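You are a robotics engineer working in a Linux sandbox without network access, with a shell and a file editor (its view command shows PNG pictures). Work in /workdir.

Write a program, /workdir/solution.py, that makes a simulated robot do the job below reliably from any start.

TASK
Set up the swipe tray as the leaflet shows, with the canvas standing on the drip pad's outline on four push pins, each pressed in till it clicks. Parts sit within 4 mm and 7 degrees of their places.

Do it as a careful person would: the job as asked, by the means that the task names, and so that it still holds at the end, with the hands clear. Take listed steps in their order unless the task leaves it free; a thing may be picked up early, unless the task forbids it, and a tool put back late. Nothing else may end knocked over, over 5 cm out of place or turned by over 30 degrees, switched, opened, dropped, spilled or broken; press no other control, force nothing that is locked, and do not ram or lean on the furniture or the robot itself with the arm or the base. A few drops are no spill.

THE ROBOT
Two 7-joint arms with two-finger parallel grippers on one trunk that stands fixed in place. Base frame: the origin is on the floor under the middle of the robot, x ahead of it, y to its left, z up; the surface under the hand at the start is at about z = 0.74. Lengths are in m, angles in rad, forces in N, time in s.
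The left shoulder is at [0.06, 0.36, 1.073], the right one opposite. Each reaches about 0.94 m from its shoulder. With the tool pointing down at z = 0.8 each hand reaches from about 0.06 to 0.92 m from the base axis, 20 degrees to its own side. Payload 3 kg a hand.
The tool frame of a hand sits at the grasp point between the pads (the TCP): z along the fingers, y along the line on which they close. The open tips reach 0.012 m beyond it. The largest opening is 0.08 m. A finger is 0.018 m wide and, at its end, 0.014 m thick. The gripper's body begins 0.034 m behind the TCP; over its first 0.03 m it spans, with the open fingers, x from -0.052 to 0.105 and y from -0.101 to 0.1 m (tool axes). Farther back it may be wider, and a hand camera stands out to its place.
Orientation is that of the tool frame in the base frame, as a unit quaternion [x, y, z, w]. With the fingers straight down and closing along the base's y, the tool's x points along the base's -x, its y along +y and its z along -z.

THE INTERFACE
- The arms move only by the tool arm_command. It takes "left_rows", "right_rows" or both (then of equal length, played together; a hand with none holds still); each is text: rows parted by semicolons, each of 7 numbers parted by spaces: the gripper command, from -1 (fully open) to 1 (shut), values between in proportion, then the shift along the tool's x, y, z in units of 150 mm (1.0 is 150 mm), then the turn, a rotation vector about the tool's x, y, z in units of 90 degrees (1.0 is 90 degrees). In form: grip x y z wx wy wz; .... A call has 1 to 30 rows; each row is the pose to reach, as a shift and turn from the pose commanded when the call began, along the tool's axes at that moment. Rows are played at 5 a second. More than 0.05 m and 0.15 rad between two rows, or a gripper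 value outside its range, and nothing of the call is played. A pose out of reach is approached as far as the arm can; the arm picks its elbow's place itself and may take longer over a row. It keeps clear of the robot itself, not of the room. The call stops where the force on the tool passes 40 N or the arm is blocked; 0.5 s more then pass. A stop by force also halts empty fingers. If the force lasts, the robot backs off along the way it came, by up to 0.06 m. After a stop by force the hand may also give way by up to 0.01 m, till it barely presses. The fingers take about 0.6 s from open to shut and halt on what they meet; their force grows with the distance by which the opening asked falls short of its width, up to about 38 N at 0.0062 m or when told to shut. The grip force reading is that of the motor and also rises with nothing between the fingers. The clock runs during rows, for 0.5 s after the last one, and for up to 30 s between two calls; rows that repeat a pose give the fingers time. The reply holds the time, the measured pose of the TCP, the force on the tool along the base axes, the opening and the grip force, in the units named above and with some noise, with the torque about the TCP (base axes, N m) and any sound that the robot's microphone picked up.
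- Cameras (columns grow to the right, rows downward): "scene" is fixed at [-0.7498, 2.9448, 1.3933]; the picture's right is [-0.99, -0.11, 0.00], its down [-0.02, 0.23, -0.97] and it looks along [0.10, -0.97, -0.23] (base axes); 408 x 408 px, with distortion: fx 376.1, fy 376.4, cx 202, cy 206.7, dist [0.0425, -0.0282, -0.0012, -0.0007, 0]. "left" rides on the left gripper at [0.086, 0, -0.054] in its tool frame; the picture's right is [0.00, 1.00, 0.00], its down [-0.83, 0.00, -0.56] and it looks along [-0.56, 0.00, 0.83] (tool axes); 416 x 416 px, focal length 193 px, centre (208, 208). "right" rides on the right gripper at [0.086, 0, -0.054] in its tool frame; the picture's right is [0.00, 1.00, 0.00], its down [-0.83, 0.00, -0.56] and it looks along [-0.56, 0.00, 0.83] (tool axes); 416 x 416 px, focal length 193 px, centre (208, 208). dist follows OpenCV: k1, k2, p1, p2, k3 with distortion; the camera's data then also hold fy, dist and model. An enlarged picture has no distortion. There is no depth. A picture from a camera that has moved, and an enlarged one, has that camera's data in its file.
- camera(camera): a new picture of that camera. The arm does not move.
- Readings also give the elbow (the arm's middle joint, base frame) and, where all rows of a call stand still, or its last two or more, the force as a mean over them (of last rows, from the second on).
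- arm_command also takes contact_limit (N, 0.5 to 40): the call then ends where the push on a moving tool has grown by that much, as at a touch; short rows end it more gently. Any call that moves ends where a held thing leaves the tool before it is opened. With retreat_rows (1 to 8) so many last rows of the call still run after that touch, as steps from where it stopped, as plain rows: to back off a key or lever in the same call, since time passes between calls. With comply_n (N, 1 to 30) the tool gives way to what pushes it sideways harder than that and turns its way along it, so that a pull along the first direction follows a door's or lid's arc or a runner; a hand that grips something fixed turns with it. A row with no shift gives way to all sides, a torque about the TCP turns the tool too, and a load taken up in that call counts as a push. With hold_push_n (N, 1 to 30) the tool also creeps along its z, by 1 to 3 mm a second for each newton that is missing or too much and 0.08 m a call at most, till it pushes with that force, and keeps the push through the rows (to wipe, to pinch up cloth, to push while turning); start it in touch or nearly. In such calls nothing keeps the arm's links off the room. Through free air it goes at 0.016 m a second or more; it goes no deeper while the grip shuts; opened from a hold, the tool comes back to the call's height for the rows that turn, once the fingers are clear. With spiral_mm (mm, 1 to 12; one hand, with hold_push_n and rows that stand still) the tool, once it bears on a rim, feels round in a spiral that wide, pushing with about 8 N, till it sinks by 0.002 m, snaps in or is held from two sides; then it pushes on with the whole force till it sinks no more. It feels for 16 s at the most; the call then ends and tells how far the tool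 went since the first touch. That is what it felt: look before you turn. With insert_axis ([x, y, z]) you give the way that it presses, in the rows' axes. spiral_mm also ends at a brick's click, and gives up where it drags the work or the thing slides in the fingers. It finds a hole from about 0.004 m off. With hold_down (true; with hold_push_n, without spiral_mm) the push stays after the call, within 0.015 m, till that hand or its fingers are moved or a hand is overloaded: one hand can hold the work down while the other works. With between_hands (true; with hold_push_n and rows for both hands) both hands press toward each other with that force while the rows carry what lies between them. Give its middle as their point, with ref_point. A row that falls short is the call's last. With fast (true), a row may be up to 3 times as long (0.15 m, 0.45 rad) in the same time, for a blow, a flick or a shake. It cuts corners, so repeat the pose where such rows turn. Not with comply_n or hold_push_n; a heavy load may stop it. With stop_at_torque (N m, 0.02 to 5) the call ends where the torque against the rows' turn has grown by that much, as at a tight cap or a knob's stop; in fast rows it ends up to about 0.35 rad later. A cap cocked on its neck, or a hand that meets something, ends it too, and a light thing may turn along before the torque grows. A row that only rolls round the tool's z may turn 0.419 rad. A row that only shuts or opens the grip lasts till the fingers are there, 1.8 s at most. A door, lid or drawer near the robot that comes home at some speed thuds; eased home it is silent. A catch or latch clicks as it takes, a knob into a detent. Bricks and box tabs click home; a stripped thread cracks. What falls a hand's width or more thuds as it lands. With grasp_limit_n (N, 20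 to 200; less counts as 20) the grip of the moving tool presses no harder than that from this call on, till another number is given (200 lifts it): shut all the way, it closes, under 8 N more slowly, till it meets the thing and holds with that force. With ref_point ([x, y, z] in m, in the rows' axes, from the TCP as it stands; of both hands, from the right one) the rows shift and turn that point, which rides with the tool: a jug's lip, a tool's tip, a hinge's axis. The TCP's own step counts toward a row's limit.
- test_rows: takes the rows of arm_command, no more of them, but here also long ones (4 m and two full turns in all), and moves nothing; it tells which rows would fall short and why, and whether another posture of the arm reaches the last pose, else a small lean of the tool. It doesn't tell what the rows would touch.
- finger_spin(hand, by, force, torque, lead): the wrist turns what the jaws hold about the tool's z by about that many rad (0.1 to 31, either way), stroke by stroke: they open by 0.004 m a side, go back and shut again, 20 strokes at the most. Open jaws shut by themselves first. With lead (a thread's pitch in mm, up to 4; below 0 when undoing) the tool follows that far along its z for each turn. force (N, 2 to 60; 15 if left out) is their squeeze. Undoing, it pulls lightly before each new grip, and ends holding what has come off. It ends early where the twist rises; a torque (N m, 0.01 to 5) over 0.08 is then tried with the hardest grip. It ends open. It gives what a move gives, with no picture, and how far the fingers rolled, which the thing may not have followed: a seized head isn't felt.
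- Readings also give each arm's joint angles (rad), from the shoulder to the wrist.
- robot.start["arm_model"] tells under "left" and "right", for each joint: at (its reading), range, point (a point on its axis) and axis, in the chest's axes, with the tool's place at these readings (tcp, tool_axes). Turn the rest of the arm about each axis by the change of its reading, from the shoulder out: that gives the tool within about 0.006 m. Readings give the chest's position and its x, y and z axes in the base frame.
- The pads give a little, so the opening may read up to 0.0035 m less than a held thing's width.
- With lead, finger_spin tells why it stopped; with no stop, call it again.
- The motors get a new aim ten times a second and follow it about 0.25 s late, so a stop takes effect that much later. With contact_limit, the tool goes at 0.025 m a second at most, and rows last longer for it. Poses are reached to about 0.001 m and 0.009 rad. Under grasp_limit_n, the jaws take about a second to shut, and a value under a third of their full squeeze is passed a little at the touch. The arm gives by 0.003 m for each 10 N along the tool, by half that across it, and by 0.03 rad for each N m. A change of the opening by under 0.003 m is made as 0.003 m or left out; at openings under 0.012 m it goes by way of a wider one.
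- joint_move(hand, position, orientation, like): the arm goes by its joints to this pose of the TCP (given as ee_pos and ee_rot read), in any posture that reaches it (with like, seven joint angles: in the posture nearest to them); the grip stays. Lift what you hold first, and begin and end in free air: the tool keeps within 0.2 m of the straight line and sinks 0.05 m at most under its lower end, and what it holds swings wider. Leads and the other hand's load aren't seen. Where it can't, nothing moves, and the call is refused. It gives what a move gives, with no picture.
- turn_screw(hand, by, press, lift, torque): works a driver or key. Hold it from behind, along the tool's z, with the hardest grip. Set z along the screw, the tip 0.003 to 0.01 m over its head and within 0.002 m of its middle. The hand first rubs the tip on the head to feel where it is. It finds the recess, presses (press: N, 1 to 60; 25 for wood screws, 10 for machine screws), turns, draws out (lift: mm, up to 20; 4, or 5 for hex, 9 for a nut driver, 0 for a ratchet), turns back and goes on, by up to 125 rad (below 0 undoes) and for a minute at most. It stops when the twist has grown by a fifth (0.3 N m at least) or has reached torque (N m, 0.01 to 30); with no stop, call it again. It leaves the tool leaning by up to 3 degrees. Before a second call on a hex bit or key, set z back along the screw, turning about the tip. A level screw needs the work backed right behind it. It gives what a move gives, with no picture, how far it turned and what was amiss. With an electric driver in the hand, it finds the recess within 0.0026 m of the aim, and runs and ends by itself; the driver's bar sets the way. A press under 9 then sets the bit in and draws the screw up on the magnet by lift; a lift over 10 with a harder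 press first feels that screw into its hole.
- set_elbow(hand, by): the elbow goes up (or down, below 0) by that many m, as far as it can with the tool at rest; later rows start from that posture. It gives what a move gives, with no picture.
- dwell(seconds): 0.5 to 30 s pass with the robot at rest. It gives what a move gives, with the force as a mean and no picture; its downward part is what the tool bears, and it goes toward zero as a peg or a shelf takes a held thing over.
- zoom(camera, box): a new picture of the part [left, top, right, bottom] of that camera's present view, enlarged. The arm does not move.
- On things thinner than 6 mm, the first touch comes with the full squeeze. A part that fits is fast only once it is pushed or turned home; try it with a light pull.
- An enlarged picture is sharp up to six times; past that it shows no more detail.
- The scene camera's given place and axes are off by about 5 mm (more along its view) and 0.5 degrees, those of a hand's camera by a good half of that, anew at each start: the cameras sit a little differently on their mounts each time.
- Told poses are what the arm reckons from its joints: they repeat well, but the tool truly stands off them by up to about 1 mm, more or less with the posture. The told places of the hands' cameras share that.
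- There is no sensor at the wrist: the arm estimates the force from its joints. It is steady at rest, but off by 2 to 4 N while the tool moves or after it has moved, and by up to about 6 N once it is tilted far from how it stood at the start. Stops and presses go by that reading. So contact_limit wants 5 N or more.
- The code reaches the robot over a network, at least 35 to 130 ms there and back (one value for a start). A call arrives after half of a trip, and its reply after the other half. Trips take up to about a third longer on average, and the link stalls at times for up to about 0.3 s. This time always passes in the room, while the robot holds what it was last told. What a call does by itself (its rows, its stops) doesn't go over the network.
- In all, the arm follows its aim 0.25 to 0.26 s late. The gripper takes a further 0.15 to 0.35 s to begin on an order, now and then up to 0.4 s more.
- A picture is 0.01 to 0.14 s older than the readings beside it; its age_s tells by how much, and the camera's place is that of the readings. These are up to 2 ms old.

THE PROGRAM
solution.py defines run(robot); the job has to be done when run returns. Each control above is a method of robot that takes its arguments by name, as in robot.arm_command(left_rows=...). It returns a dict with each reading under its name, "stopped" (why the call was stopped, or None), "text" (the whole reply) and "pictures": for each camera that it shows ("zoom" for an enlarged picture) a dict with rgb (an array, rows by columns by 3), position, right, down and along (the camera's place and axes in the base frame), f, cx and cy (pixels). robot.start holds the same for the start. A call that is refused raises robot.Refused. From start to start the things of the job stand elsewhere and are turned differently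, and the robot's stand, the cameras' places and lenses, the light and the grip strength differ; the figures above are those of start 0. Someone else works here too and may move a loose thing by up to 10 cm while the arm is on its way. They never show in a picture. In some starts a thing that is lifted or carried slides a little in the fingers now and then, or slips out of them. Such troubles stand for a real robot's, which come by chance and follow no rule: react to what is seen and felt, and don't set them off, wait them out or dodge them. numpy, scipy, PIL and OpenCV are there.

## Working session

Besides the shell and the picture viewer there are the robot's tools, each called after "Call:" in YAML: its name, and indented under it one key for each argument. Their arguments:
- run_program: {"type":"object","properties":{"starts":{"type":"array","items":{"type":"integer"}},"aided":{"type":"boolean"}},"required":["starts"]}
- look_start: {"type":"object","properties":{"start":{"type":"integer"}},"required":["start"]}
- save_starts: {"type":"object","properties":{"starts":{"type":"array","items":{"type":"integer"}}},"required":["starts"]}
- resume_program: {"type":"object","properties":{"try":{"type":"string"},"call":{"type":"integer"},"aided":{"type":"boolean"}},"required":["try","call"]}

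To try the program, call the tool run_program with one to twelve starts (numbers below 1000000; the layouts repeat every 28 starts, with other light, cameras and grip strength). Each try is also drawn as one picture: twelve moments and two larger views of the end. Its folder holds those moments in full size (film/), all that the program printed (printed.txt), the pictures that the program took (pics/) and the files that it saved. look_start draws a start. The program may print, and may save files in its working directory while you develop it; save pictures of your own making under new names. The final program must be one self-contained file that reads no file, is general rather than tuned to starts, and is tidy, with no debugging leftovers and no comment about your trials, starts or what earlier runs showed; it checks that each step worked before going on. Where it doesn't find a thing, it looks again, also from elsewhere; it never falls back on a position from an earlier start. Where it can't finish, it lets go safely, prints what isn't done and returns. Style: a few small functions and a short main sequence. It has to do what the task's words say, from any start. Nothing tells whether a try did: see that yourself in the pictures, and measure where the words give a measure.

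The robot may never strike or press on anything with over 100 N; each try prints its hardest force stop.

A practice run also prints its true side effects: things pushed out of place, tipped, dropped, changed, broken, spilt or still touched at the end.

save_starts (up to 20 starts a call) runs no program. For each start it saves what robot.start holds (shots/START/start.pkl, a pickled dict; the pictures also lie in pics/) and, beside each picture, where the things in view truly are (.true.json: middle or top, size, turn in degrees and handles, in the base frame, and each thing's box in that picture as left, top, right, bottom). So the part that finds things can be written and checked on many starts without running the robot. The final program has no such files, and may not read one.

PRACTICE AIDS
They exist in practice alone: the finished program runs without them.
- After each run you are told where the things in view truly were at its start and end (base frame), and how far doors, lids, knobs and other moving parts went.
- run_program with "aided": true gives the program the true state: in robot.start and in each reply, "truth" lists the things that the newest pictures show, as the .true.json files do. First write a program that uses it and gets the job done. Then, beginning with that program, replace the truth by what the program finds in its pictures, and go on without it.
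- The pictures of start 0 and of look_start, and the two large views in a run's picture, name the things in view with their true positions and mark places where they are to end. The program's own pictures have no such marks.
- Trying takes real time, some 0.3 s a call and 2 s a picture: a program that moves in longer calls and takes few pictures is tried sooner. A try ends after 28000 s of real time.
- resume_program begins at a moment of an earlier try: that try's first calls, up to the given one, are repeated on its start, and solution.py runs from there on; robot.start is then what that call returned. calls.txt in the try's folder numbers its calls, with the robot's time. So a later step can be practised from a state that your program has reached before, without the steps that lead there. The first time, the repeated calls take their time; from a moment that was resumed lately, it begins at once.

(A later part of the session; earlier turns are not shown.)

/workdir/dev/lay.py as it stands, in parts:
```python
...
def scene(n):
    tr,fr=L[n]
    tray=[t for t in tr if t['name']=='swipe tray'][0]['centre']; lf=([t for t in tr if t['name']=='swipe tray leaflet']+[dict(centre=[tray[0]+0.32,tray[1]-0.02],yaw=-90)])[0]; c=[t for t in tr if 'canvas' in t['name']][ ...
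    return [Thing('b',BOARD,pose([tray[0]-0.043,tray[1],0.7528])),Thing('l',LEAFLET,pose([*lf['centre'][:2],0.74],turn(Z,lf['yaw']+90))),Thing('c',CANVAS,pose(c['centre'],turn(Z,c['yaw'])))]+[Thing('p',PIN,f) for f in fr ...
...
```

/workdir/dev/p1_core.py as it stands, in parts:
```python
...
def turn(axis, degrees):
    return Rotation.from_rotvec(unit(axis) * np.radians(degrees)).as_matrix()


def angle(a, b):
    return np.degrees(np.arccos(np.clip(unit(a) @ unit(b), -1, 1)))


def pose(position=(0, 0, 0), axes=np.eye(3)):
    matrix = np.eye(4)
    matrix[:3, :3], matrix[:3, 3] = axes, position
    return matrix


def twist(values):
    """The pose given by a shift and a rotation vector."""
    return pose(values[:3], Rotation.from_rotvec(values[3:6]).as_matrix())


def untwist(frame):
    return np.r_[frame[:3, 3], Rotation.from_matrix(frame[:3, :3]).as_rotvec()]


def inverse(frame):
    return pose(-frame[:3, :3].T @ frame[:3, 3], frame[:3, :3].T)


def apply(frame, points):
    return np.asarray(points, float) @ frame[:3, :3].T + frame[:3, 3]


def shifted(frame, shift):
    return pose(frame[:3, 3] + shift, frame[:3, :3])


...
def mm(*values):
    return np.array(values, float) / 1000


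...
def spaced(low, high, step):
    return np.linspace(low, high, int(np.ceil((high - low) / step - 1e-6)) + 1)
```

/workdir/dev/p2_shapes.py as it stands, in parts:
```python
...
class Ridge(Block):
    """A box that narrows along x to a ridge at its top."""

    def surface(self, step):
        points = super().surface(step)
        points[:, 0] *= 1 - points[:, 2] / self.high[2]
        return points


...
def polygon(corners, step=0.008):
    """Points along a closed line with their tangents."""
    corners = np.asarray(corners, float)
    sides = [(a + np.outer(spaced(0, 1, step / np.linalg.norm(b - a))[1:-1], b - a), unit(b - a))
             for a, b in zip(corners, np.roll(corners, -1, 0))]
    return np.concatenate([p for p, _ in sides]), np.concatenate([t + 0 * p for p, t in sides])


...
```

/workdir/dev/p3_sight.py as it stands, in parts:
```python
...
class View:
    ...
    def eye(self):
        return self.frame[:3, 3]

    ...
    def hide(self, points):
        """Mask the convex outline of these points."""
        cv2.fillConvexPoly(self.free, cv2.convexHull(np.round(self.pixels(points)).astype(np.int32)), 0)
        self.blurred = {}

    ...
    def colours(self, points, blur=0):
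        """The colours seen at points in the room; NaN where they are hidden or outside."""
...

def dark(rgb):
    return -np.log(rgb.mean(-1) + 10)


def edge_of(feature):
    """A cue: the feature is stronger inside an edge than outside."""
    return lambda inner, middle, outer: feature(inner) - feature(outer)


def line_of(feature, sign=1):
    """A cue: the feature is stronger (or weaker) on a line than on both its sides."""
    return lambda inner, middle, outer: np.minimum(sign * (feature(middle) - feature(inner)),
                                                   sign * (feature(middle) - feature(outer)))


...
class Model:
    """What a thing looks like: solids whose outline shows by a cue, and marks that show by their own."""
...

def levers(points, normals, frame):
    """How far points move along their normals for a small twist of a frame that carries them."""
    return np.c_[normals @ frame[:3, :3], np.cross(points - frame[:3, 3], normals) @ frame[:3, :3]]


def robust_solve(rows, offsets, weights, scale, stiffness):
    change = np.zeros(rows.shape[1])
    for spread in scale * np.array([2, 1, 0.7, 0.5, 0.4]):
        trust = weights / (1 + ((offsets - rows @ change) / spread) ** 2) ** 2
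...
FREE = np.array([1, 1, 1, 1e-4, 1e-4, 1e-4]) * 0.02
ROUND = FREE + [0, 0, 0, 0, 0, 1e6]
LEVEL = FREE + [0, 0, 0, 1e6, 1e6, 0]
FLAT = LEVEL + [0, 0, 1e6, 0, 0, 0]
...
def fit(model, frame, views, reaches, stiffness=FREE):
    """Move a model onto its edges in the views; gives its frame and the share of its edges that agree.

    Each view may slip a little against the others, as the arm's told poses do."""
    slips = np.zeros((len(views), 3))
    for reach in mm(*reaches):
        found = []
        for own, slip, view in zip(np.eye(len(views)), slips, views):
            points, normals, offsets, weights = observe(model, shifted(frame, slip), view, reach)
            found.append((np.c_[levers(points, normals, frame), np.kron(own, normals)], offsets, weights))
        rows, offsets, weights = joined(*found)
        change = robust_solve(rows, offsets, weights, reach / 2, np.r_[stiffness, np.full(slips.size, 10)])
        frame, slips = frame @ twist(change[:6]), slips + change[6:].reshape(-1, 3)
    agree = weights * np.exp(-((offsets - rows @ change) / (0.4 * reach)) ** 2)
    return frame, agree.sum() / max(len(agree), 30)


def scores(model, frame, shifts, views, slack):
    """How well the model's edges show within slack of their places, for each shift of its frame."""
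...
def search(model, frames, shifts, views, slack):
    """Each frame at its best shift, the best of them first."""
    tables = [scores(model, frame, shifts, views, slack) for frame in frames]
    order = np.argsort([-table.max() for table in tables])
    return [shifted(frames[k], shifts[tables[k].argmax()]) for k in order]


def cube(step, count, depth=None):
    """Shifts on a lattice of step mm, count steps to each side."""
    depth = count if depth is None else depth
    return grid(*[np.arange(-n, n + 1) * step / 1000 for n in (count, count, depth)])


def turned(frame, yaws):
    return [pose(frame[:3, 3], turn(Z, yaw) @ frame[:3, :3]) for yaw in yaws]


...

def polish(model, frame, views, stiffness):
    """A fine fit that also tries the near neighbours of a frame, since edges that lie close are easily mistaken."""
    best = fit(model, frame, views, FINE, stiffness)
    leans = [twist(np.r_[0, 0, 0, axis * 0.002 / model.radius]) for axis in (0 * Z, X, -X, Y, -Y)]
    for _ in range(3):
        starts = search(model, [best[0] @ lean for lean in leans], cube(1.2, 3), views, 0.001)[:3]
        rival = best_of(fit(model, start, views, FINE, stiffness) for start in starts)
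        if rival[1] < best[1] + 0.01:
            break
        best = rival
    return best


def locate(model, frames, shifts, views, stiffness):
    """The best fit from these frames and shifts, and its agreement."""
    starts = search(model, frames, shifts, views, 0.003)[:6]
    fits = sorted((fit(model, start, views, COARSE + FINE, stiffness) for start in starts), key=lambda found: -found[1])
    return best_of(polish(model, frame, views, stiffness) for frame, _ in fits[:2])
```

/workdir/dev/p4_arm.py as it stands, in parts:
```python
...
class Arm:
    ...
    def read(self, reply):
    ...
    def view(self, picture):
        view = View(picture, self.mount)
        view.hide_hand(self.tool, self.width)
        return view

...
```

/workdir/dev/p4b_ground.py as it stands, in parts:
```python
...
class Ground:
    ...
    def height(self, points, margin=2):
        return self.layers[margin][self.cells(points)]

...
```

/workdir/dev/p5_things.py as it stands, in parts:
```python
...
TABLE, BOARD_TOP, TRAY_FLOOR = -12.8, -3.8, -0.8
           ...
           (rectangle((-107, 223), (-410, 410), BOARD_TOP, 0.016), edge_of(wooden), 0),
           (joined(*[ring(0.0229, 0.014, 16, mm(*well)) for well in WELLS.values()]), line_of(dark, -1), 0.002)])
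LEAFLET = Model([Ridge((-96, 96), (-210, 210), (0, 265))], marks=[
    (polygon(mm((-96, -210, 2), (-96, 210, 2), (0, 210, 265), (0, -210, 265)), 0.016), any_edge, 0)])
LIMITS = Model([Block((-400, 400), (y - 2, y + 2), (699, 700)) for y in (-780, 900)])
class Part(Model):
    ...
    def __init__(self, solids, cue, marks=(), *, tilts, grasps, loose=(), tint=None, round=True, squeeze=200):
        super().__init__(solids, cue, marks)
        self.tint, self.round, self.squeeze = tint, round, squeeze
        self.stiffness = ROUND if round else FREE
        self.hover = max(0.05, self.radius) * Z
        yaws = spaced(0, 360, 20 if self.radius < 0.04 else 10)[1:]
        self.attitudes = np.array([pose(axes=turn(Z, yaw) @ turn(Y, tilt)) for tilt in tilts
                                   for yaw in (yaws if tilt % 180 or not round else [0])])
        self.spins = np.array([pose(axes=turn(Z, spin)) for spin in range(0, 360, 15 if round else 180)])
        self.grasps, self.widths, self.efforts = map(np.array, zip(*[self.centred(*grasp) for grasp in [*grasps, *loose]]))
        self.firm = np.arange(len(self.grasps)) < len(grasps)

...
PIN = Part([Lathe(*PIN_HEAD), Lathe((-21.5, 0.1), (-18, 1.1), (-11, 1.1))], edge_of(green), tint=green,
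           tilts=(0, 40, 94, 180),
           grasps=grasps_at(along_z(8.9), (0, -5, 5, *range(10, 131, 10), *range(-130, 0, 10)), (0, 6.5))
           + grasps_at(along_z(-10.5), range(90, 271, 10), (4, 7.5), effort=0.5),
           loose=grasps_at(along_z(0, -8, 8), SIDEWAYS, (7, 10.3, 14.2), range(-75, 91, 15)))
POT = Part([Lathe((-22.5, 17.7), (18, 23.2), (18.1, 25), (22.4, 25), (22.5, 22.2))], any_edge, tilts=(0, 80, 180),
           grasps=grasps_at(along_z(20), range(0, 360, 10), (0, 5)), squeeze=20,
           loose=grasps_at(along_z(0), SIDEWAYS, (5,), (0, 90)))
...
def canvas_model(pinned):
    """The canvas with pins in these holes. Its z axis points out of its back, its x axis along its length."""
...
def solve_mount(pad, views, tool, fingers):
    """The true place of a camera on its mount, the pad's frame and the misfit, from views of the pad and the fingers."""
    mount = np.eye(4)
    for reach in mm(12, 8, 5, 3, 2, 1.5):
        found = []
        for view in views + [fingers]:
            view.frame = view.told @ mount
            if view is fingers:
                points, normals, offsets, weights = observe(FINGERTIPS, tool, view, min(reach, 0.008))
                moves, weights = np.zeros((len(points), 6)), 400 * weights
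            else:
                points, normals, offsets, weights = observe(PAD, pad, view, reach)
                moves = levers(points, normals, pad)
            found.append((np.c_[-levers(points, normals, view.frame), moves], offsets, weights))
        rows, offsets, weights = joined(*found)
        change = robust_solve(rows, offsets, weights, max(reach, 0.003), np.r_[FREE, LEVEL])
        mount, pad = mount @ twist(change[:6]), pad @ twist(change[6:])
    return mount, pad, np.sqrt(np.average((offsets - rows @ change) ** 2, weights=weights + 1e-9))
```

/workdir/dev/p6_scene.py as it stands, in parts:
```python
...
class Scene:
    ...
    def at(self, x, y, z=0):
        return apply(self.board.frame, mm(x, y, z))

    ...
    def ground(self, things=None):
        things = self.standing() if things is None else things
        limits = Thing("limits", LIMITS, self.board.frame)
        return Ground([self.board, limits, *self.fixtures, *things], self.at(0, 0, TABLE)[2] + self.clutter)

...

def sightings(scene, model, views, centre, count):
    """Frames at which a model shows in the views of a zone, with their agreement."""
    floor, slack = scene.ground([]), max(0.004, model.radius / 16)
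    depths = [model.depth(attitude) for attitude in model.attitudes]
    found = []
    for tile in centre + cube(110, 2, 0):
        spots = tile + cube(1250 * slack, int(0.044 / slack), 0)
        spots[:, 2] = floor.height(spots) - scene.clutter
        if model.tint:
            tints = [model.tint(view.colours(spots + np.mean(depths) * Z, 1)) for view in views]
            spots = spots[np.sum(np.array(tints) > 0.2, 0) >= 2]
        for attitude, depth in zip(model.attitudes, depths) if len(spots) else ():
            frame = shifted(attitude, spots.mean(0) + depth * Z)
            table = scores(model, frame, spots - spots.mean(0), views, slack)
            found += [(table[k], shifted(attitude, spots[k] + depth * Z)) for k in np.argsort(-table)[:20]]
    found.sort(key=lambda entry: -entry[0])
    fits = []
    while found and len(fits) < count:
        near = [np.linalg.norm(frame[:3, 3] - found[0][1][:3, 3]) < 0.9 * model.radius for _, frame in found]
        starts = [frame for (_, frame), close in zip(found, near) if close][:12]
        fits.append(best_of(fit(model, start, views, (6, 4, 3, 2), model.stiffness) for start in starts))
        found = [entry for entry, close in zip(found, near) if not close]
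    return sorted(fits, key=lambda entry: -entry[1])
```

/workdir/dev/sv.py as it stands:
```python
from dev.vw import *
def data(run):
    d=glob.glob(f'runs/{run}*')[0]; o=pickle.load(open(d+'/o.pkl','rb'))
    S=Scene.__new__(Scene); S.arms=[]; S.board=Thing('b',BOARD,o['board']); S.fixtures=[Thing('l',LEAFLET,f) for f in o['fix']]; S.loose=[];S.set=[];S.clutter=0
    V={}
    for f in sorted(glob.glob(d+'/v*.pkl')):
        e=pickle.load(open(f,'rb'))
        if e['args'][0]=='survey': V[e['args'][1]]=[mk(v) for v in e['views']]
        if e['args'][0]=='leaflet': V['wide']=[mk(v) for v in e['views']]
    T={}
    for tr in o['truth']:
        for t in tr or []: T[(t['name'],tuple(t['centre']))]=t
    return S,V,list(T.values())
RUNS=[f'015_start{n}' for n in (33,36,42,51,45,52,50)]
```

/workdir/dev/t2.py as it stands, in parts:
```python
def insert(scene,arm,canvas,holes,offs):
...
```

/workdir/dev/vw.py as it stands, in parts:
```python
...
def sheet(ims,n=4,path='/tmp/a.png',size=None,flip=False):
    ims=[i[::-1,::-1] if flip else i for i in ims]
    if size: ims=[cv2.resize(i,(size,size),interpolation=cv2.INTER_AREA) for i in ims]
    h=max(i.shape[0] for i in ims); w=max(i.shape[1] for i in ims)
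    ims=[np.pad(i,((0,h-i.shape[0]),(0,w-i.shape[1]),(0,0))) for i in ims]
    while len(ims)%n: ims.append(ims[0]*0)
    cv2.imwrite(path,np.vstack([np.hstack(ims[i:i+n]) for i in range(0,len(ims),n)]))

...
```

View /tmp/a.png

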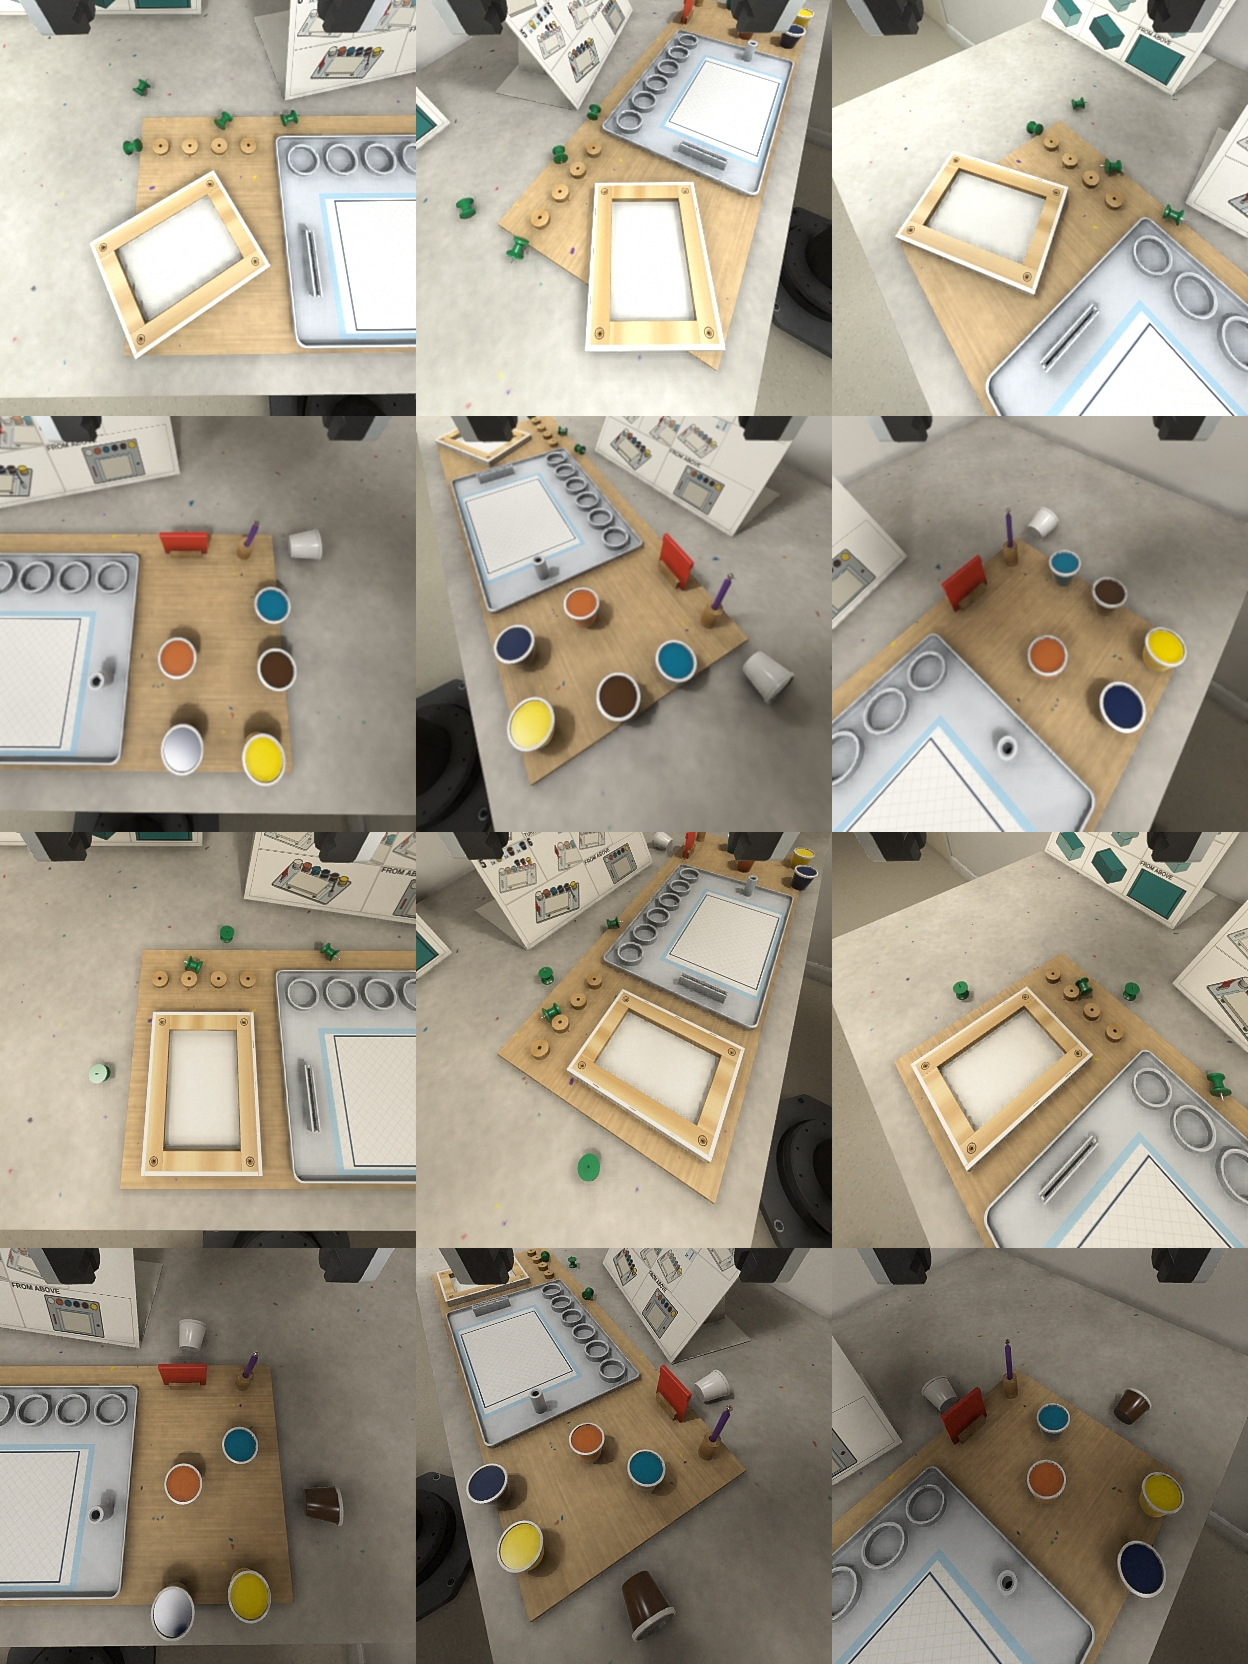

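```bash
cd /workdir; cat >> dev/sv.py <<'E'
def match(T,key,f):
    c=f[:3,3]-(0.005*f[:3,2] if key=='pin' else 0)
    t=min([t for t in T if key in t['name']],key=lambda t:np.linalg.norm(c-t['centre']))
    return t,np.linalg.norm(c-t['centre'])*1000,angle(f[:3,2],Z)-t['tilt']
E
python3 - <<'E'
from dev.sv import *
for r in RUNS:
    S,V,T=data(r)
    for side,key,m,n in (('left','pin',PIN,6),('left','canvas',canvas_model(()),2),('right','pot',POT,9)):
        if side not in V: continue
        t=time.time(); out=sightings(S,m,V[side],S.at(75,300 if side=='left' else -300),n)
        print(r[-2:],key,'%.0fs'%(time.time()-t),' | '.join('%.2f %.0f/%.0f'%(a,*match(T,key,f)[1:]) for f,a in out))
E
```

```text
33 pin 3s 0.64 1/6 | 0.52 3/-12 | 0.47 7/28 | 0.44 8/-56
33 canvas 63s 0.68 0/0 | 0.37 139/2
33 pot 11s 0.67 2/-4 | 0.67 4/2 | 0.56 8/163 | 0.54 4/9 | 0.53 11/6 | 0.53 151/88 | 0.53 160/178 | 0.51 5/9 | 0.48 189/79
36 pin 3s 0.69 1/8 | 0.62 2/-22 | 0.43 8/-13 | 0.40 1/2 | 0.37 8/123 | 0.25 12/-52
36 canvas 62s 0.65 0/0 | 0.31 126/5
36 pot 11s 0.79 5/0 | 0.72 5/-7 | 0.64 8/161 | 0.57 4/8 | 0.54 6/10 | 0.53 165/170 | 0.52 116/179 | 0.52 11/166 | 0.51 78/76
42 pin 3s 0.74 3/-7 | 0.53 8/-16 | 0.47 10/-80 | 0.39 13/-52
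42 canvas 62s 0.67 1/0 | 0.25 162/2
42 pot 11s 0.81 6/1 | 0.69 4/1 | 0.65 4/1 | 0.62 8/8 | 0.58 4/10 | 0.56 121/85 | 0.52 62/80 | 0.50 6/13 | 0.49 24/71
51 pin 4s 0.52 8/26 | 0.51 9/-11 | 0.48 2/-8 | 0.24 15/4
51 canvas 63s 0.71 1/0 | 0.31 177/2
51 pot 11s 0.81 4/1 | 0.68 3/2 | 0.66 223/94 | 0.58 9/7 | 0.54 5/9 | 0.53 5/8 | 0.51 11/8 | 0.50 94/88 | 0.48 157/11
45 pin 5s 0.82 3/-5 | 0.67 1/-3 | 0.50 4/-2 | 0.48 5/-4 | 0.46 7/-11
45 canvas 58s 0.69 2/0 | 0.26 195/1
45 pot 10s 0.74 1/-1 | 0.71 4/1 | 0.56 8/-9 | 0.53 3/6 | 0.52 3/5 | 0.50 8/166 | 0.49 193/9 | 0.48 62/1 | 0.48 145/173
52 pin 3s 0.83 3/-4 | 0.63 3/6 | 0.49 3/-13 | 0.42 2/-6 | 0.38 10/-65
52 canvas 56s 0.78 2/0 | 0.35 127/6
52 pot 10s 0.77 5/1 | 0.71 4/2 | 0.62 14/-70 | 0.61 7/161 | 0.57 4/6 | 0.56 96/84 | 0.52 80/63 | 0.51 177/170 | 0.51 7/13
50 pin 3s 0.81 2/-5 | 0.69 8/-173 | 0.54 1/-9 | 0.44 8/-30 | 0.43 9/-6
50 canvas 56s 0.72 1/0 | 0.30 125/6
```

```bash
cd /workdir; python3 - <<'E'
p='/workdir/dev/p3_sight.py'; s=open(p).read()
s=s.replace('''def levers(points, normals, frame):
    """How far points move along their normals for a small twist of a frame that carries them."""
    return np.c_[normals @ frame[:3, :3], np.cross(points - frame[:3, 3], normals) @ frame[:3, :3]]
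''','''def levers(points, normals, frame):
    """How far points move along their normals for a small shift and turn of a frame that carries them."""
    return np.c_[normals, np.cross(points - frame[:3, 3], normals)]


def nudged(frame, change):
    return pose(frame[:3, 3] + change[:3], twist(change)[:3, :3] @ frame[:3, :3])
''')
s=s.replace('''ROUND = FREE + [0, 0, 0, 0, 0, 1e6]
''','')
s=s.replace("frame, slips = frame @ twist(change[:6]), slips","frame, slips = nudged(frame, change), slips")
s=s.replace("def polish(model, frame, views, stiffness):","def polish(model, frame, views, stiffness=FREE):")
s=s.replace("def locate(model, frames, shifts, views, stiffness):","def locate(model, frames, shifts, views, stiffness=FREE):")
s=s.replace('''    leans = [twist(np.r_[0, 0, 0, axis * 0.002 / model.radius]) for axis in (0 * Z, X, -X, Y, -Y)]
    for _ in range(3):
        starts = search(model, [best[0] @ lean for lean in leans], cube(1.2, 3), views, 0.001)[:3]
''','''    loose = np.diag(stiffness < 1)[3:][stiffness[3:] < 1] * 0.002 / model.radius
    shifts = cube(1.2, 3, 3 * (stiffness[2] < 1))
    for _ in range(3):
        frames = [nudged(best[0], change) for change in (np.zeros(6), *loose, *-loose)]
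        starts = search(model, frames, shifts, views, 0.001)[:3]
''')
open(p,'w').write(s)
p='/workdir/dev/p5_things.py'; s=open(p).read()
s=s.replace("        self.stiffness = ROUND if round else FREE\n","")
s=s.replace("mount, pad = mount @ twist(change[:6]), pad @ twist(change[6:])","mount, pad = mount @ twist(change[:6]), nudged(pad, change[6:])")
s=s.replace("found.append((np.c_[-levers(points, normals, view.frame), moves], offsets, weights))","""turns = levers(points, normals, view.frame) @ np.kron(np.eye(2), view.frame[:3, :3])
            found.append((np.c_[-turns, moves], offsets, weights))""")
s=s.replace("yaws = spaced(0, 360, 20 if self.radius < 0.04 else 10)[1:]","yaws = range(0, 360 if any(tilts) else 180, 20 if self.radius < 0.04 else 10)")
open(p,'w').write(s)
p='/workdir/dev/p6_scene.py'; s=open(p).read()
i=s.index('def sightings')
s=s[:i]+'''def sightings(scene, model, views, centre, count):
    """Frames at which a model seems to rest in the views of a zone, with their agreement."""
    floor, slack = scene.ground([]), max(0.004, model.radius / 16)
    depths = [model.depth(attitude) for attitude in model.attitudes]
    spots = centre + cube(1250 * slack, int(0.22 / slack), 0)
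    spots[:, 2] = floor.height(spots) - scene.clutter
    spots = spots[spots[:, 2] < scene.at(0, 0, 20)[2]]
    if model.tint:
        spots = spots[sum(model.tint(view.colours(spots + np.mean(depths) * Z, 1)) > 0.2 for view in views) >= 2]
    tiles = np.round((spots - centre)[:, :2] / (28 * slack)) @ [1, 100]
    found = []
    for tile, (attitude, depth) in itertools.product(np.unique(tiles), zip(model.attitudes, depths)):
        places = spots[tiles == tile] + depth * Z
        table = scores(model, shifted(attitude, places.mean(0)), places - places.mean(0), views, slack)
        found += [(table[k], shifted(attitude, places[k])) for k in np.argsort(-table)[:10]]
    frames = [frame for _, frame in sorted(found, key=lambda entry: -entry[0])]
    fits = []
    while frames and len(fits) < count:
        near = [np.linalg.norm(frame[:3, 3] - frames[0][:3, 3]) < 1.1 * model.radius for frame in frames]
        starts = list({frame[:3, :3].tobytes(): frame for frame in reversed([*itertools.compress(frames, near)])}.values())
        fits.append(locate(model, starts, cube(3, 2), views, FLAT + [0, 0, -1e6, 0, 0, 0]))
        frames = [frame for frame, close in zip(frames, near) if not close]
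    return sorted(fits, key=lambda entry: -entry[1])
'''
s=s.replace("FLAT + [0, 0, -1e6, 0, 0, 0]","LEVEL")
open(p,'w').write(s)
E
cat > /tmp/s1.py <<'E'
import sys; sys.path.insert(0,'/workdir')
from dev.sv import *
for r in RUNS[int(sys.argv[1])::2]:
    S,V,T=data(r)
    for side,key,m,n in (('left','pin',PIN,6),('left','canvas',canvas_model(()),2),('right','pot',POT,10)):
        if side not in V: continue
        for v in V[side]:
            for f in S.fixtures: v.hide(apply(f.frame,LEAFLET.hull))
        t=time.time(); out=sightings(S,m,V[side],S.at(75,300 if side=='left' else -300),n)
        print(r[-2:],key,'%.0fs'%(time.time()-t),' | '.join('%.2f %.0f/%.0f'%(a,*match(T,key,f)[1:]) for f,a in out))
E
export OMP_NUM_THREADS=1 OPENBLAS_NUM_THREADS=1; python3 /tmp/s1.py 0 > /tmp/o0 & python3 /tmp/s1.py 1 > /tmp/o1; wait; cat /tmp/o0 /tmp/o1 | sort -k2,2 -s
```

```text
33 canvas 24s 0.60 1/0 | 0.25 145/0
42 canvas 25s 0.61 1/0 | 0.20 180/0
45 canvas 24s 0.63 2/0 | 0.23 157/0
50 canvas 23s 0.66 1/0 | 0.35 172/0
36 canvas 26s 0.60 1/0 | 0.27 140/0
51 canvas 24s 0.64 1/0 | 0.17 141/0
52 canvas 24s 0.68 1/0 | 0.22 163/0
33 pin 4s 0.49 8/-0 | 0.47 1/0 | 0.47 5/-26
42 pin 6s 0.55 3/0 | 0.53 1/0 | 0.52 14/-94 | 0.50 9/0
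45 pin 6s 0.64 2/0 | 0.54 3/0 | 0.47 2/0 | 0.40 4/-0
50 pin 5s 0.59 1/0 | 0.49 1/0 | 0.44 1/0 | 0.42 2/-0
36 pin 5s 0.56 1/0 | 0.50 3/-26 | 0.47 4/-94 | 0.47 4/-54
51 pin 5s 0.47 2/-0 | 0.44 4/-26 | 0.44 2/0
52 pin 5s 0.55 3/0 | 0.51 2/0 | 0.49 16/-54 | 0.43 3/-0
33 pot 15s 0.48 0/0 | 0.44 6/80 | 0.42 7/0 | 0.39 7/80 | 0.37 147/80 | 0.37 35/80 | 0.36 148/80 | 0.36 2/0 | 0.34 4/80 | 0.30 199/80
42 pot 17s 0.45 8/-0 | 0.45 4/0 | 0.41 4/0 | 0.40 2/0 | 0.39 2/0 | 0.39 10/180 | 0.38 52/80 | 0.32 182/80 | 0.30 124/180 | 0.28 239/80
45 pot 16s 0.50 2/-0 | 0.47 2/0 | 0.46 1/-0 | 0.44 3/0 | 0.44 2/0 | 0.44 45/80 | 0.39 3/0 | 0.31 73/0 | 0.30 149/180 | 0.30 197/80
36 pot 17s 0.51 13/0 | 0.47 4/0 | 0.42 4/0 | 0.41 2/0 | 0.38 9/80 | 0.36 77/80 | 0.36 100/180 | 0.36 17/180 | 0.34 157/80 | 0.31 214/80
51 pot 16s 0.48 1/0 | 0.48 2/0 | 0.45 1/0 | 0.45 3/0 | 0.45 2/0 | 0.44 2/-0 | 0.29 96/80 | 0.28 97/80 | 0.27 158/80 | 0.27 231/180
52 pot 16s 0.49 4/0 | 0.44 7/80 | 0.44 6/0 | 0.43 13/180 | 0.43 3/0 | 0.40 97/80 | 0.36 8/80 | 0.36 80/80 | 0.34 162/180 | 0.32 234/80
```

```bash
cd /workdir; python3 - <<'E'
from dev.sv import *
S,V,T=data('015_start33'); ims=[]
for v in V['left']:
    for f in S.fixtures: v.hide(apply(f.frame,LEAFLET.hull))
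    im=bgr(v); im[v.free==0]//=2; ims.append(im)
sheet(ims,3,flip=True)
# colour statistics
def feat(c): c=np.asarray(c)+8; return np.stack([np.log(c.mean(-1)),np.log(c[...,0]/c[...,1]),np.log(c[...,2]/c[...,1])],-1)
R={}
for r in RUNS[:6]:
    S,V,T=data(r); vs=V['right']
    pad=apply(S.board.frame,mm(*[(x,y,0) for x in (-50,0,50) for y in (-90,-70,-50)]))
    w=np.nanmedian(np.concatenate([v.colours(pad,1) for v in vs]),0); print(r,w.round(),[np.nanmedian(v.colours(pad,1),0).round() for v in vs])
    for t in T:
        if 'pot' in t['name']:
            c=np.array(t['centre']); P=c+cube(5,2)
            col=np.array([np.nanmedian(v.colours(P),0) for v in vs]); R.setdefault(t['name'].split()[0],[]).append(feat(np.nanmedian(col,0)/w*230)-feat(w*0+230))
    for k,P in (('wood',mm(*[(x,y,-3.8) for x in (-50,0,50,100) for y in (-210,-300,-400)])),('table',mm(*[(x,-520,-12.8) for x in (-50,0,50,100)])),('tray',mm(*[(x,-150,-1) for x in (-70,50,100)]))):
        R.setdefault(k,[]).append(feat(np.nanmedian(np.concatenate([v.colours(apply(S.board.frame,P),1) for v in vs]),0)/w*230)-feat(w*0+230))
for k,v in R.items(): print(k,np.round(v,2).tolist())
E
```

```text
015_start33 [228. 225. 218.] [array([228., 226., 219.], dtype=float32), array([225., 222., 215.], dtype=float32), array([244., 241., 234.], dtype=float32)]
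015_start36 [213. 218. 201.] [array([198., 202., 188.], dtype=float32), array([215., 220., 204.], dtype=float32), array([225., 230., 213.], dtype=float32)]
015_start42 [212. 213. 199.] [array([214., 214., 200.], dtype=float32), array([207., 206., 193.], dtype=float32), array([231., 230., 215.], dtype=float32)]
015_start51 [227. 217. 202.] [array([230., 221., 204.], dtype=float32), array([227., 217., 202.], dtype=float32), array([202., 193., 179.], dtype=float32)]
015_start45 [197. 193. 185.] [array([205., 201., 192.], dtype=float32), array([196., 192., 184.], dtype=float32), array([183., 179., 172.], dtype=float32)]
015_start52 [200. 192. 183.] [array([202., 194., 185.], dtype=float32), array([195., 187., 179.], dtype=float32), array([204., 196., 187.], dtype=float32)]
white [[-0.14000000059604645, 0.009999999776482582, -0.009999999776482582], [-0.15000000596046448, 0.009999999776482582, 0.0], [-0.009999999776482582, 0.0, 0.0], [-0.0, 0.0, -0.0], [-0.1899999976158142, 0.019999999552965164, -0.019999999552965164], [-0.09000000357627869, 0.009999999776482582, -0.0]]
copper [[-0.6200000047683716, 0.5299999713897705, -0.5699999928474426], [-0.7599999904632568, 0.5199999809265137, -0.5299999713897705], [-0.6399999856948853, 0.5400000214576721, -0.5899999737739563], [-0.6299999952316284, 0.5299999713897705, -0.5600000023841858], [-0.7099999785423279, 0.550000011920929, -0.6000000238418579], [-0.800000011920929, 0.5400000214576721, -0.550000011920929]]
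teal [[-0.8899999856948853, -1.3600000143051147, 0.23999999463558197], [-1.100000023841858, -1.2999999523162842, 0.2199999988079071], [-0.8700000047683716, -0.9700000286102295, 0.2199999988079071], [-0.8899999856948853, -1.350000023841858, 0.23999999463558197], [-1.0700000524520874, -1.2999999523162842, 0.20999999344348907], [-1.1399999856948853, -1.3200000524520874, 0.2199999988079071]]
navy [[-1.159999966621399, -0.11999999731779099, 0.3700000047683716], [-1.149999976158142, -0.10000000149011612, 0.3199999928474426], [-1.190000057220459, -0.11999999731779099, 0.3700000047683716], [-1.2000000476837158, -0.10999999940395355, 0.36000001430511475], [-1.2000000476837158, -0.10999999940395355, 0.3199999928474426], [-1.0499999523162842, -0.07000000029802322, 0.25]]
umber [[-1.3200000524520874, 0.3400000035762787, -0.3499999940395355], [-1.4900000095367432, 0.3400000035762787, -0.38999998569488525], [-1.2599999904632568, 0.33000001311302185, -0.33000001311302185], [-1.4199999570846558, 0.3100000023841858, -0.27000001072883606], [-1.5399999618530273, 0.2800000011920929, -0.28999999165534973], [-1.5399999618530273, 0.30000001192092896, -0.27000001072883606]]
yellow [[-0.3100000023841858, 0.09000000357627869, -1.590000033378601], [-0.6700000166893005, 0.12999999523162842, -2.059999942779541], [-0.4300000071525574, 0.11999999731779099, -3.140000104904175], [-0.3100000023841858, 0.10000000149011612, -1.6100000143051147], [-0.7200000286102295, 0.12999999523162842, -2.2300000190734863], [-0.7799999713897705, 0.12999999523162842, -2.2899999618530273]]
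wood [[-0.44999998807907104, 0.14000000059604645, -0.2199999988079071], [-0.6600000262260437, 0.23000000417232513, -0.23000000417232513], [-0.4099999964237213, 0.17000000178813934, -0.27000001072883606], [-0.47999998927116394, 0.1599999964237213, -0.2800000011920929], [-0.6499999761581421, 0.1599999964237213, -0.30000001192092896], [-0.6499999761581421, 0.18000000715255737, -0.27000001072883606]]
table [[-0.47999998927116394, 0.029999999329447746, -0.05999999865889549], [-0.6499999761581421, 0.05000000074505806, -0.05999999865889549], [-0.4300000071525574, 0.029999999329447746, -0.05000000074505806], [-0.49000000953674316, 0.03999999910593033, -0.05999999865889549], [-0.5799999833106995, 0.05000000074505806, -0.07999999821186066], [-0.6200000047683716, 0.05000000074505806, -0.07000000029802322]]
tray [[-0.07999999821186066, -0.019999999552965164, 0.029999999329447746], [-0.15000000596046448, -0.019999999552965164, 0.03999999910593033], [-0.09000000357627869, -0.019999999552965164, 0.03999999910593033], [-0.15000000596046448, -0.019999999552965164, 0.029999999329447746], [-0.15000000596046448, -0.009999999776482582, 0.019999999552965164], [-0.15000000596046448, -0.019999999552965164, 0.029999999329447746]]
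```

View /tmp/a.png

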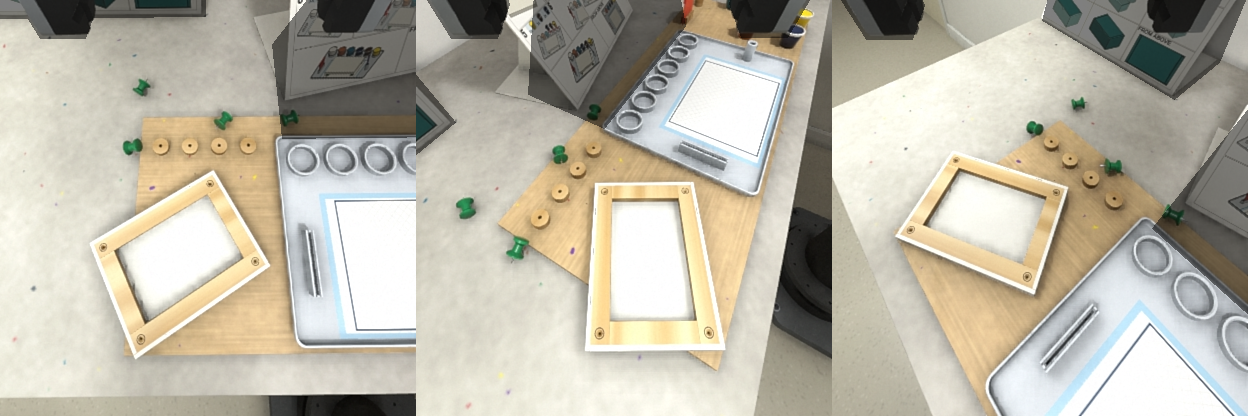

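```bash
cd /workdir; python3 - <<'E'
from dev.sv import *
ims=[]
for r in ('015_start33','015_start52','015_start36','015_start51'):
    S,V,T=data(r); v=V['wide'][0]
    im=big(v,LEAFLET,S.fixtures[0].frame,2.2); ims.append(im[:600][::-1,::-1][:480,200:])
    print([(t['centre'],t['yaw'],t['size']) for t in T if 'leaflet' in t['name']])
sheet(ims,2)
E
```

```text
[([0.872, 0.093, 0.873], -77.0, [0.42, 0.193, 0.265])]
[([0.88, -0.046, 0.873], -87.0, [0.42, 0.193, 0.265])]
[([0.966, 0.031, 0.873], -82.0, [0.42, 0.193, 0.265])]
[([0.766, 0.065, 0.873], -99.0, [0.42, 0.193, 0.265])]
```

View /tmp/a.png

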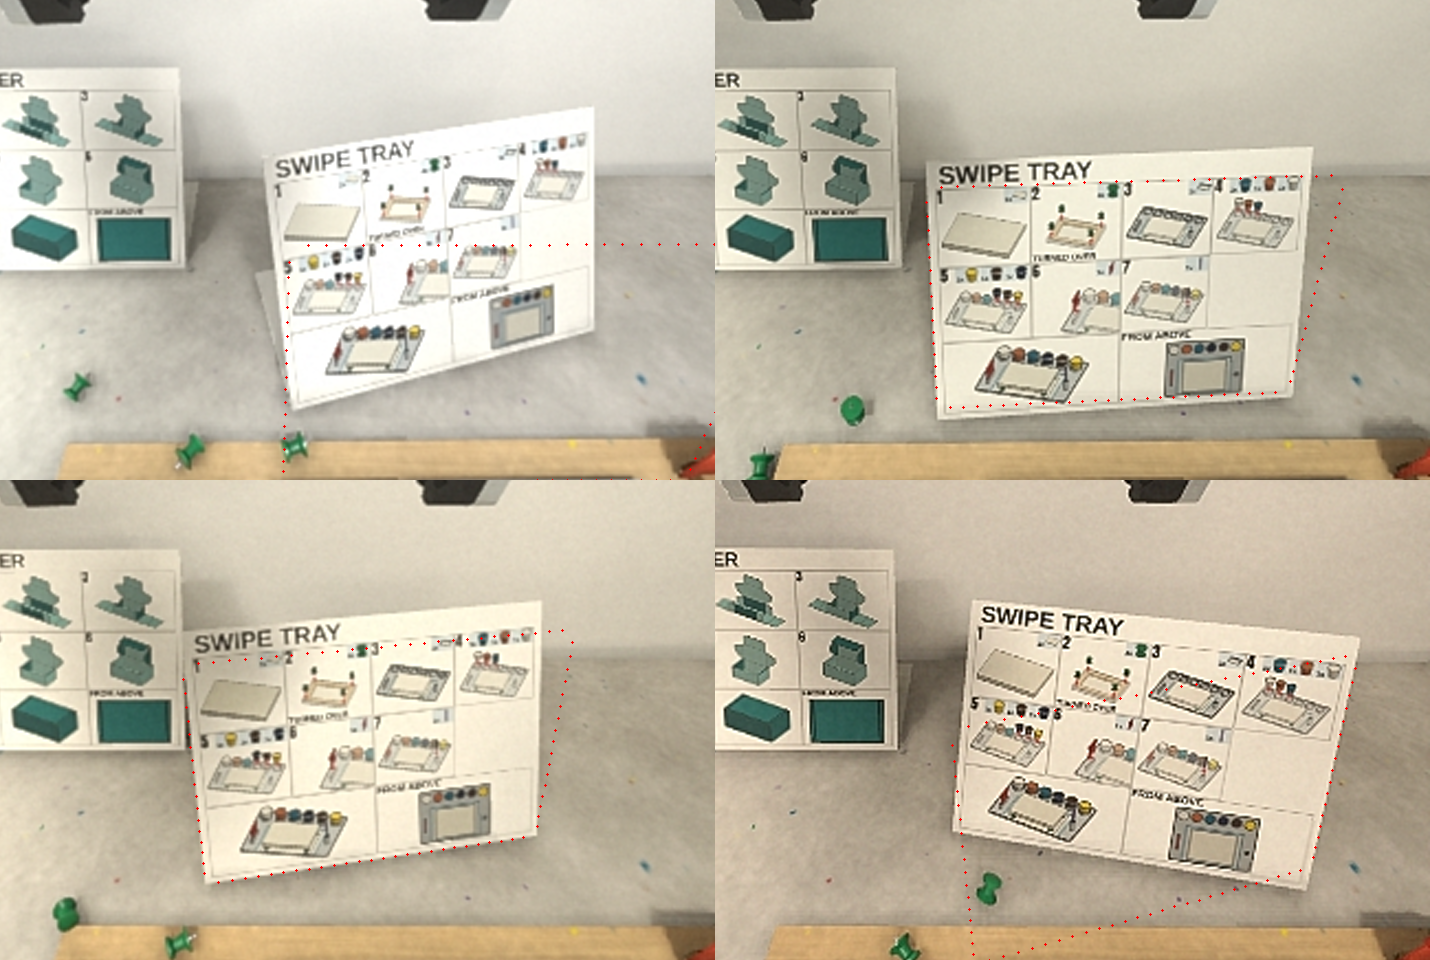

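```bash
cd /workdir; python3 - <<'E'
from dev.sv import *
px={'015_start33':[(263,155),(594,107),(594,331),(293,409)],'015_start52':[(926-715,162),(1312-715,147),(1293-715,396),(938-715,419)],'015_start51':[(973-715,600-480),(1359-715,637-480),(1307-715,890-480),(953-715,829-480)]}
for r,P in px.items():
    S,V,T=data(r); v=V['wide'][0]; t=[t for t in T if 'leaflet' in t['name']][0]
    F=pose([*t['centre'][:2],0.74],turn(Z,t['yaw']+90)); out=[]
    for (u,w),y in zip(P,(0.21,-0.21,-0.21,0.21)):
        p=(np.array([915-1-200-u,600-1-w])+0.5)/2.2-0.5
        d=v.frame[:3,:3]@np.r_[(p-v.centre)/v.focal,1]; e=apply(inverse(F),v.eye); d=F[:3,:3].T@d
        z=0.265 if len(out)<2 else 0.0
        out.append(((e+d*(z-e[2])/d[2])*1000).round()[:2].tolist())
    print(r,out)
E
```

```text
015_start33 [[53.0, 208.0], [50.0, -211.0], [-99.0, -217.0], [-97.0, 206.0]]
015_start52 [[55.0, 210.0], [58.0, -207.0], [-88.0, -215.0], [-90.0, 209.0]]
015_start51 [[55.0, 209.0], [53.0, -207.0], [-93.0, -213.0], [-88.0, 211.0]]
```

```bash
cd /workdir; python3 - <<'E'
p='/workdir/dev/p2_shapes.py'; s=open(p).read()
s=s.replace('''    """A box that narrows along x to a ridge at its top."""

    def surface(self, step):
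        points = super().surface(step)
        points[:, 0] *= 1 - points[:, 2] / self.high[2]
''','''    """A box that narrows along x to a ridge at x = 0."""

    def surface(self, step):
        points = super().surface(step)
        points[:, 0] *= 1 - points[:, 2] / self.high[2]
''')
open(p,'w').write(s)
p='/workdir/dev/p5_things.py'; s=open(p).read()
s=s.replace('''LEAFLET = Model([Ridge((-96, 96), (-210, 210), (0, 265))], marks=[
    (polygon(mm((-96, -210, 2), (-96, 210, 2), (0, 210, 265), (0, -210, 265)), 0.016), any_edge, 0)])''','''LEAFLET = Model([Ridge((-152, 42), (-212, 212), (0, 266))], marks=[
    (polygon(mm((-147, -210, 0), (-147, 210, 0), (0, 210, 265), (0, -210, 265)), 0.016), edge_of(bright), 0)])''')
s=s.replace("line_of(dark, -1)","line_of(bright)")
open(p,'w').write(s)
p='/workdir/dev/p3_sight.py'; s=open(p).read()
s=s.replace('''def dark(rgb):
    return -np.log(rgb.mean(-1) + 10)
''','''def bright(rgb):
    return np.log(rgb.mean(-1) + 10)


def dark(rgb):
    return -bright(rgb)
''')
s=s.replace('''def line_of(feature, sign=1):
    """A cue: the feature is stronger (or weaker) on a line than on both its sides."""
    return lambda inner, middle, outer: np.minimum(sign * (feature(middle) - feature(inner)),
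                                                   sign * (feature(middle) - feature(outer)))
''','''def line_of(feature):
    """A cue: the feature is stronger on a line than on both its sides."""
    return lambda inner, middle, outer: feature(middle) - np.maximum(feature(inner), feature(outer))
''')
open(p,'w').write(s)
E
python3 - <<'E'
from dev.sv import *
for r in RUNS:
    S,V,T=data(r); t=[t for t in T if 'leaflet' in t['name']][0]; F=pose([*t['centre'][:2],0.74],turn(Z,t['yaw']+90))@pose(mm(55,0,0))
    for vs in (V['wide'],V['wide']+V['left'][:2]):
      for x,y in ((430,0),(600,510)):
        options=turned(pose(S.at(x,y,TABLE)),range(-20,21,2))
        fits=sorted([fit(LEAFLET,s,vs,(12,8,6,5),FLAT) for s in search(LEAFLET,options,cube(8,16,0),vs,0.008)],key=lambda e:-e[1])
        f,a=fits[0]; wrong=max([b for g,b in fits if np.linalg.norm(g[:3,3]-f[:3,3])>0.015]+[0])
        print(r[-2:],'%.2f (%.2f)'%(a,wrong),(untwist(inverse(F if y==0 else S.board.frame)@f)[[0,1,5]]*[1000,1000,57.3]).round(1),end=' | ')
    print()
E
```

```text
33 0.66 (0.29) [-6.5 -0.3 -0.2] | 33 0.67 (0.36) [592.4 521.3   1.1] | 33 0.76 (0.15) [-3.4  0.2 -0.1] | 33 0.68 (0.14) [596.7 521.7   0.6] | 
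36 0.74 (0.17) [-9.6 -2.6 -0.6] | 36 0.64 (0.47) [595.2 516.3  -0.3] | 36 0.78 (0.35) [-4.9 -1.4 -0.5] | 36 0.68 (0.26) [598.1 518.1  -0.2] | 
42 0.81 (0.51) [-2.4 -0.4  0.1] | 42 0.65 (0.18) [595.9 523.2   0.8] | 42 0.85 (0.18) [-2.6 -0.7 -0. ] | 42 0.72 (0.37) [595.3 524.    1.2] | 
51 0.90 (0.19) [-1.5  0.8 -0.4] | 51 0.67 (0.41) [600.6 524.1   0.5] | 51 0.90 (0.54) [-0.4 -1.1 -0.3] | 51 0.70 (0.17) [601.2 521.7   0.1] | 
45 0.88 (0.52) [-3.2  2.9  0.2] | 45 0.65 (0.41) [601.2 522.2   0.1] | 45 0.90 (0.57) [-1.3  2.8  0.3] | 45 0.72 (0.44) [602.5 521.5   0.1] | 
52 0.86 (0.20) [1.6 0.6 0.4] | 52 0.66 (0.40) [598.9 523.6   0.7] | 52 0.88 (0.23) [0.3 1.8 0.3] | 52 0.76 (0.16) [597.9 524.6   1.1] | 
50 0.85 (0.50) [-1.1  2.3  0.3] | 50 0.68 (0.20) [600.7 522.9   0.4] | 50 0.87 (0.47) [-0.9 -0.1  0.4] | 50 0.71 (0.29) [602.  524.3   0.3] | 
```

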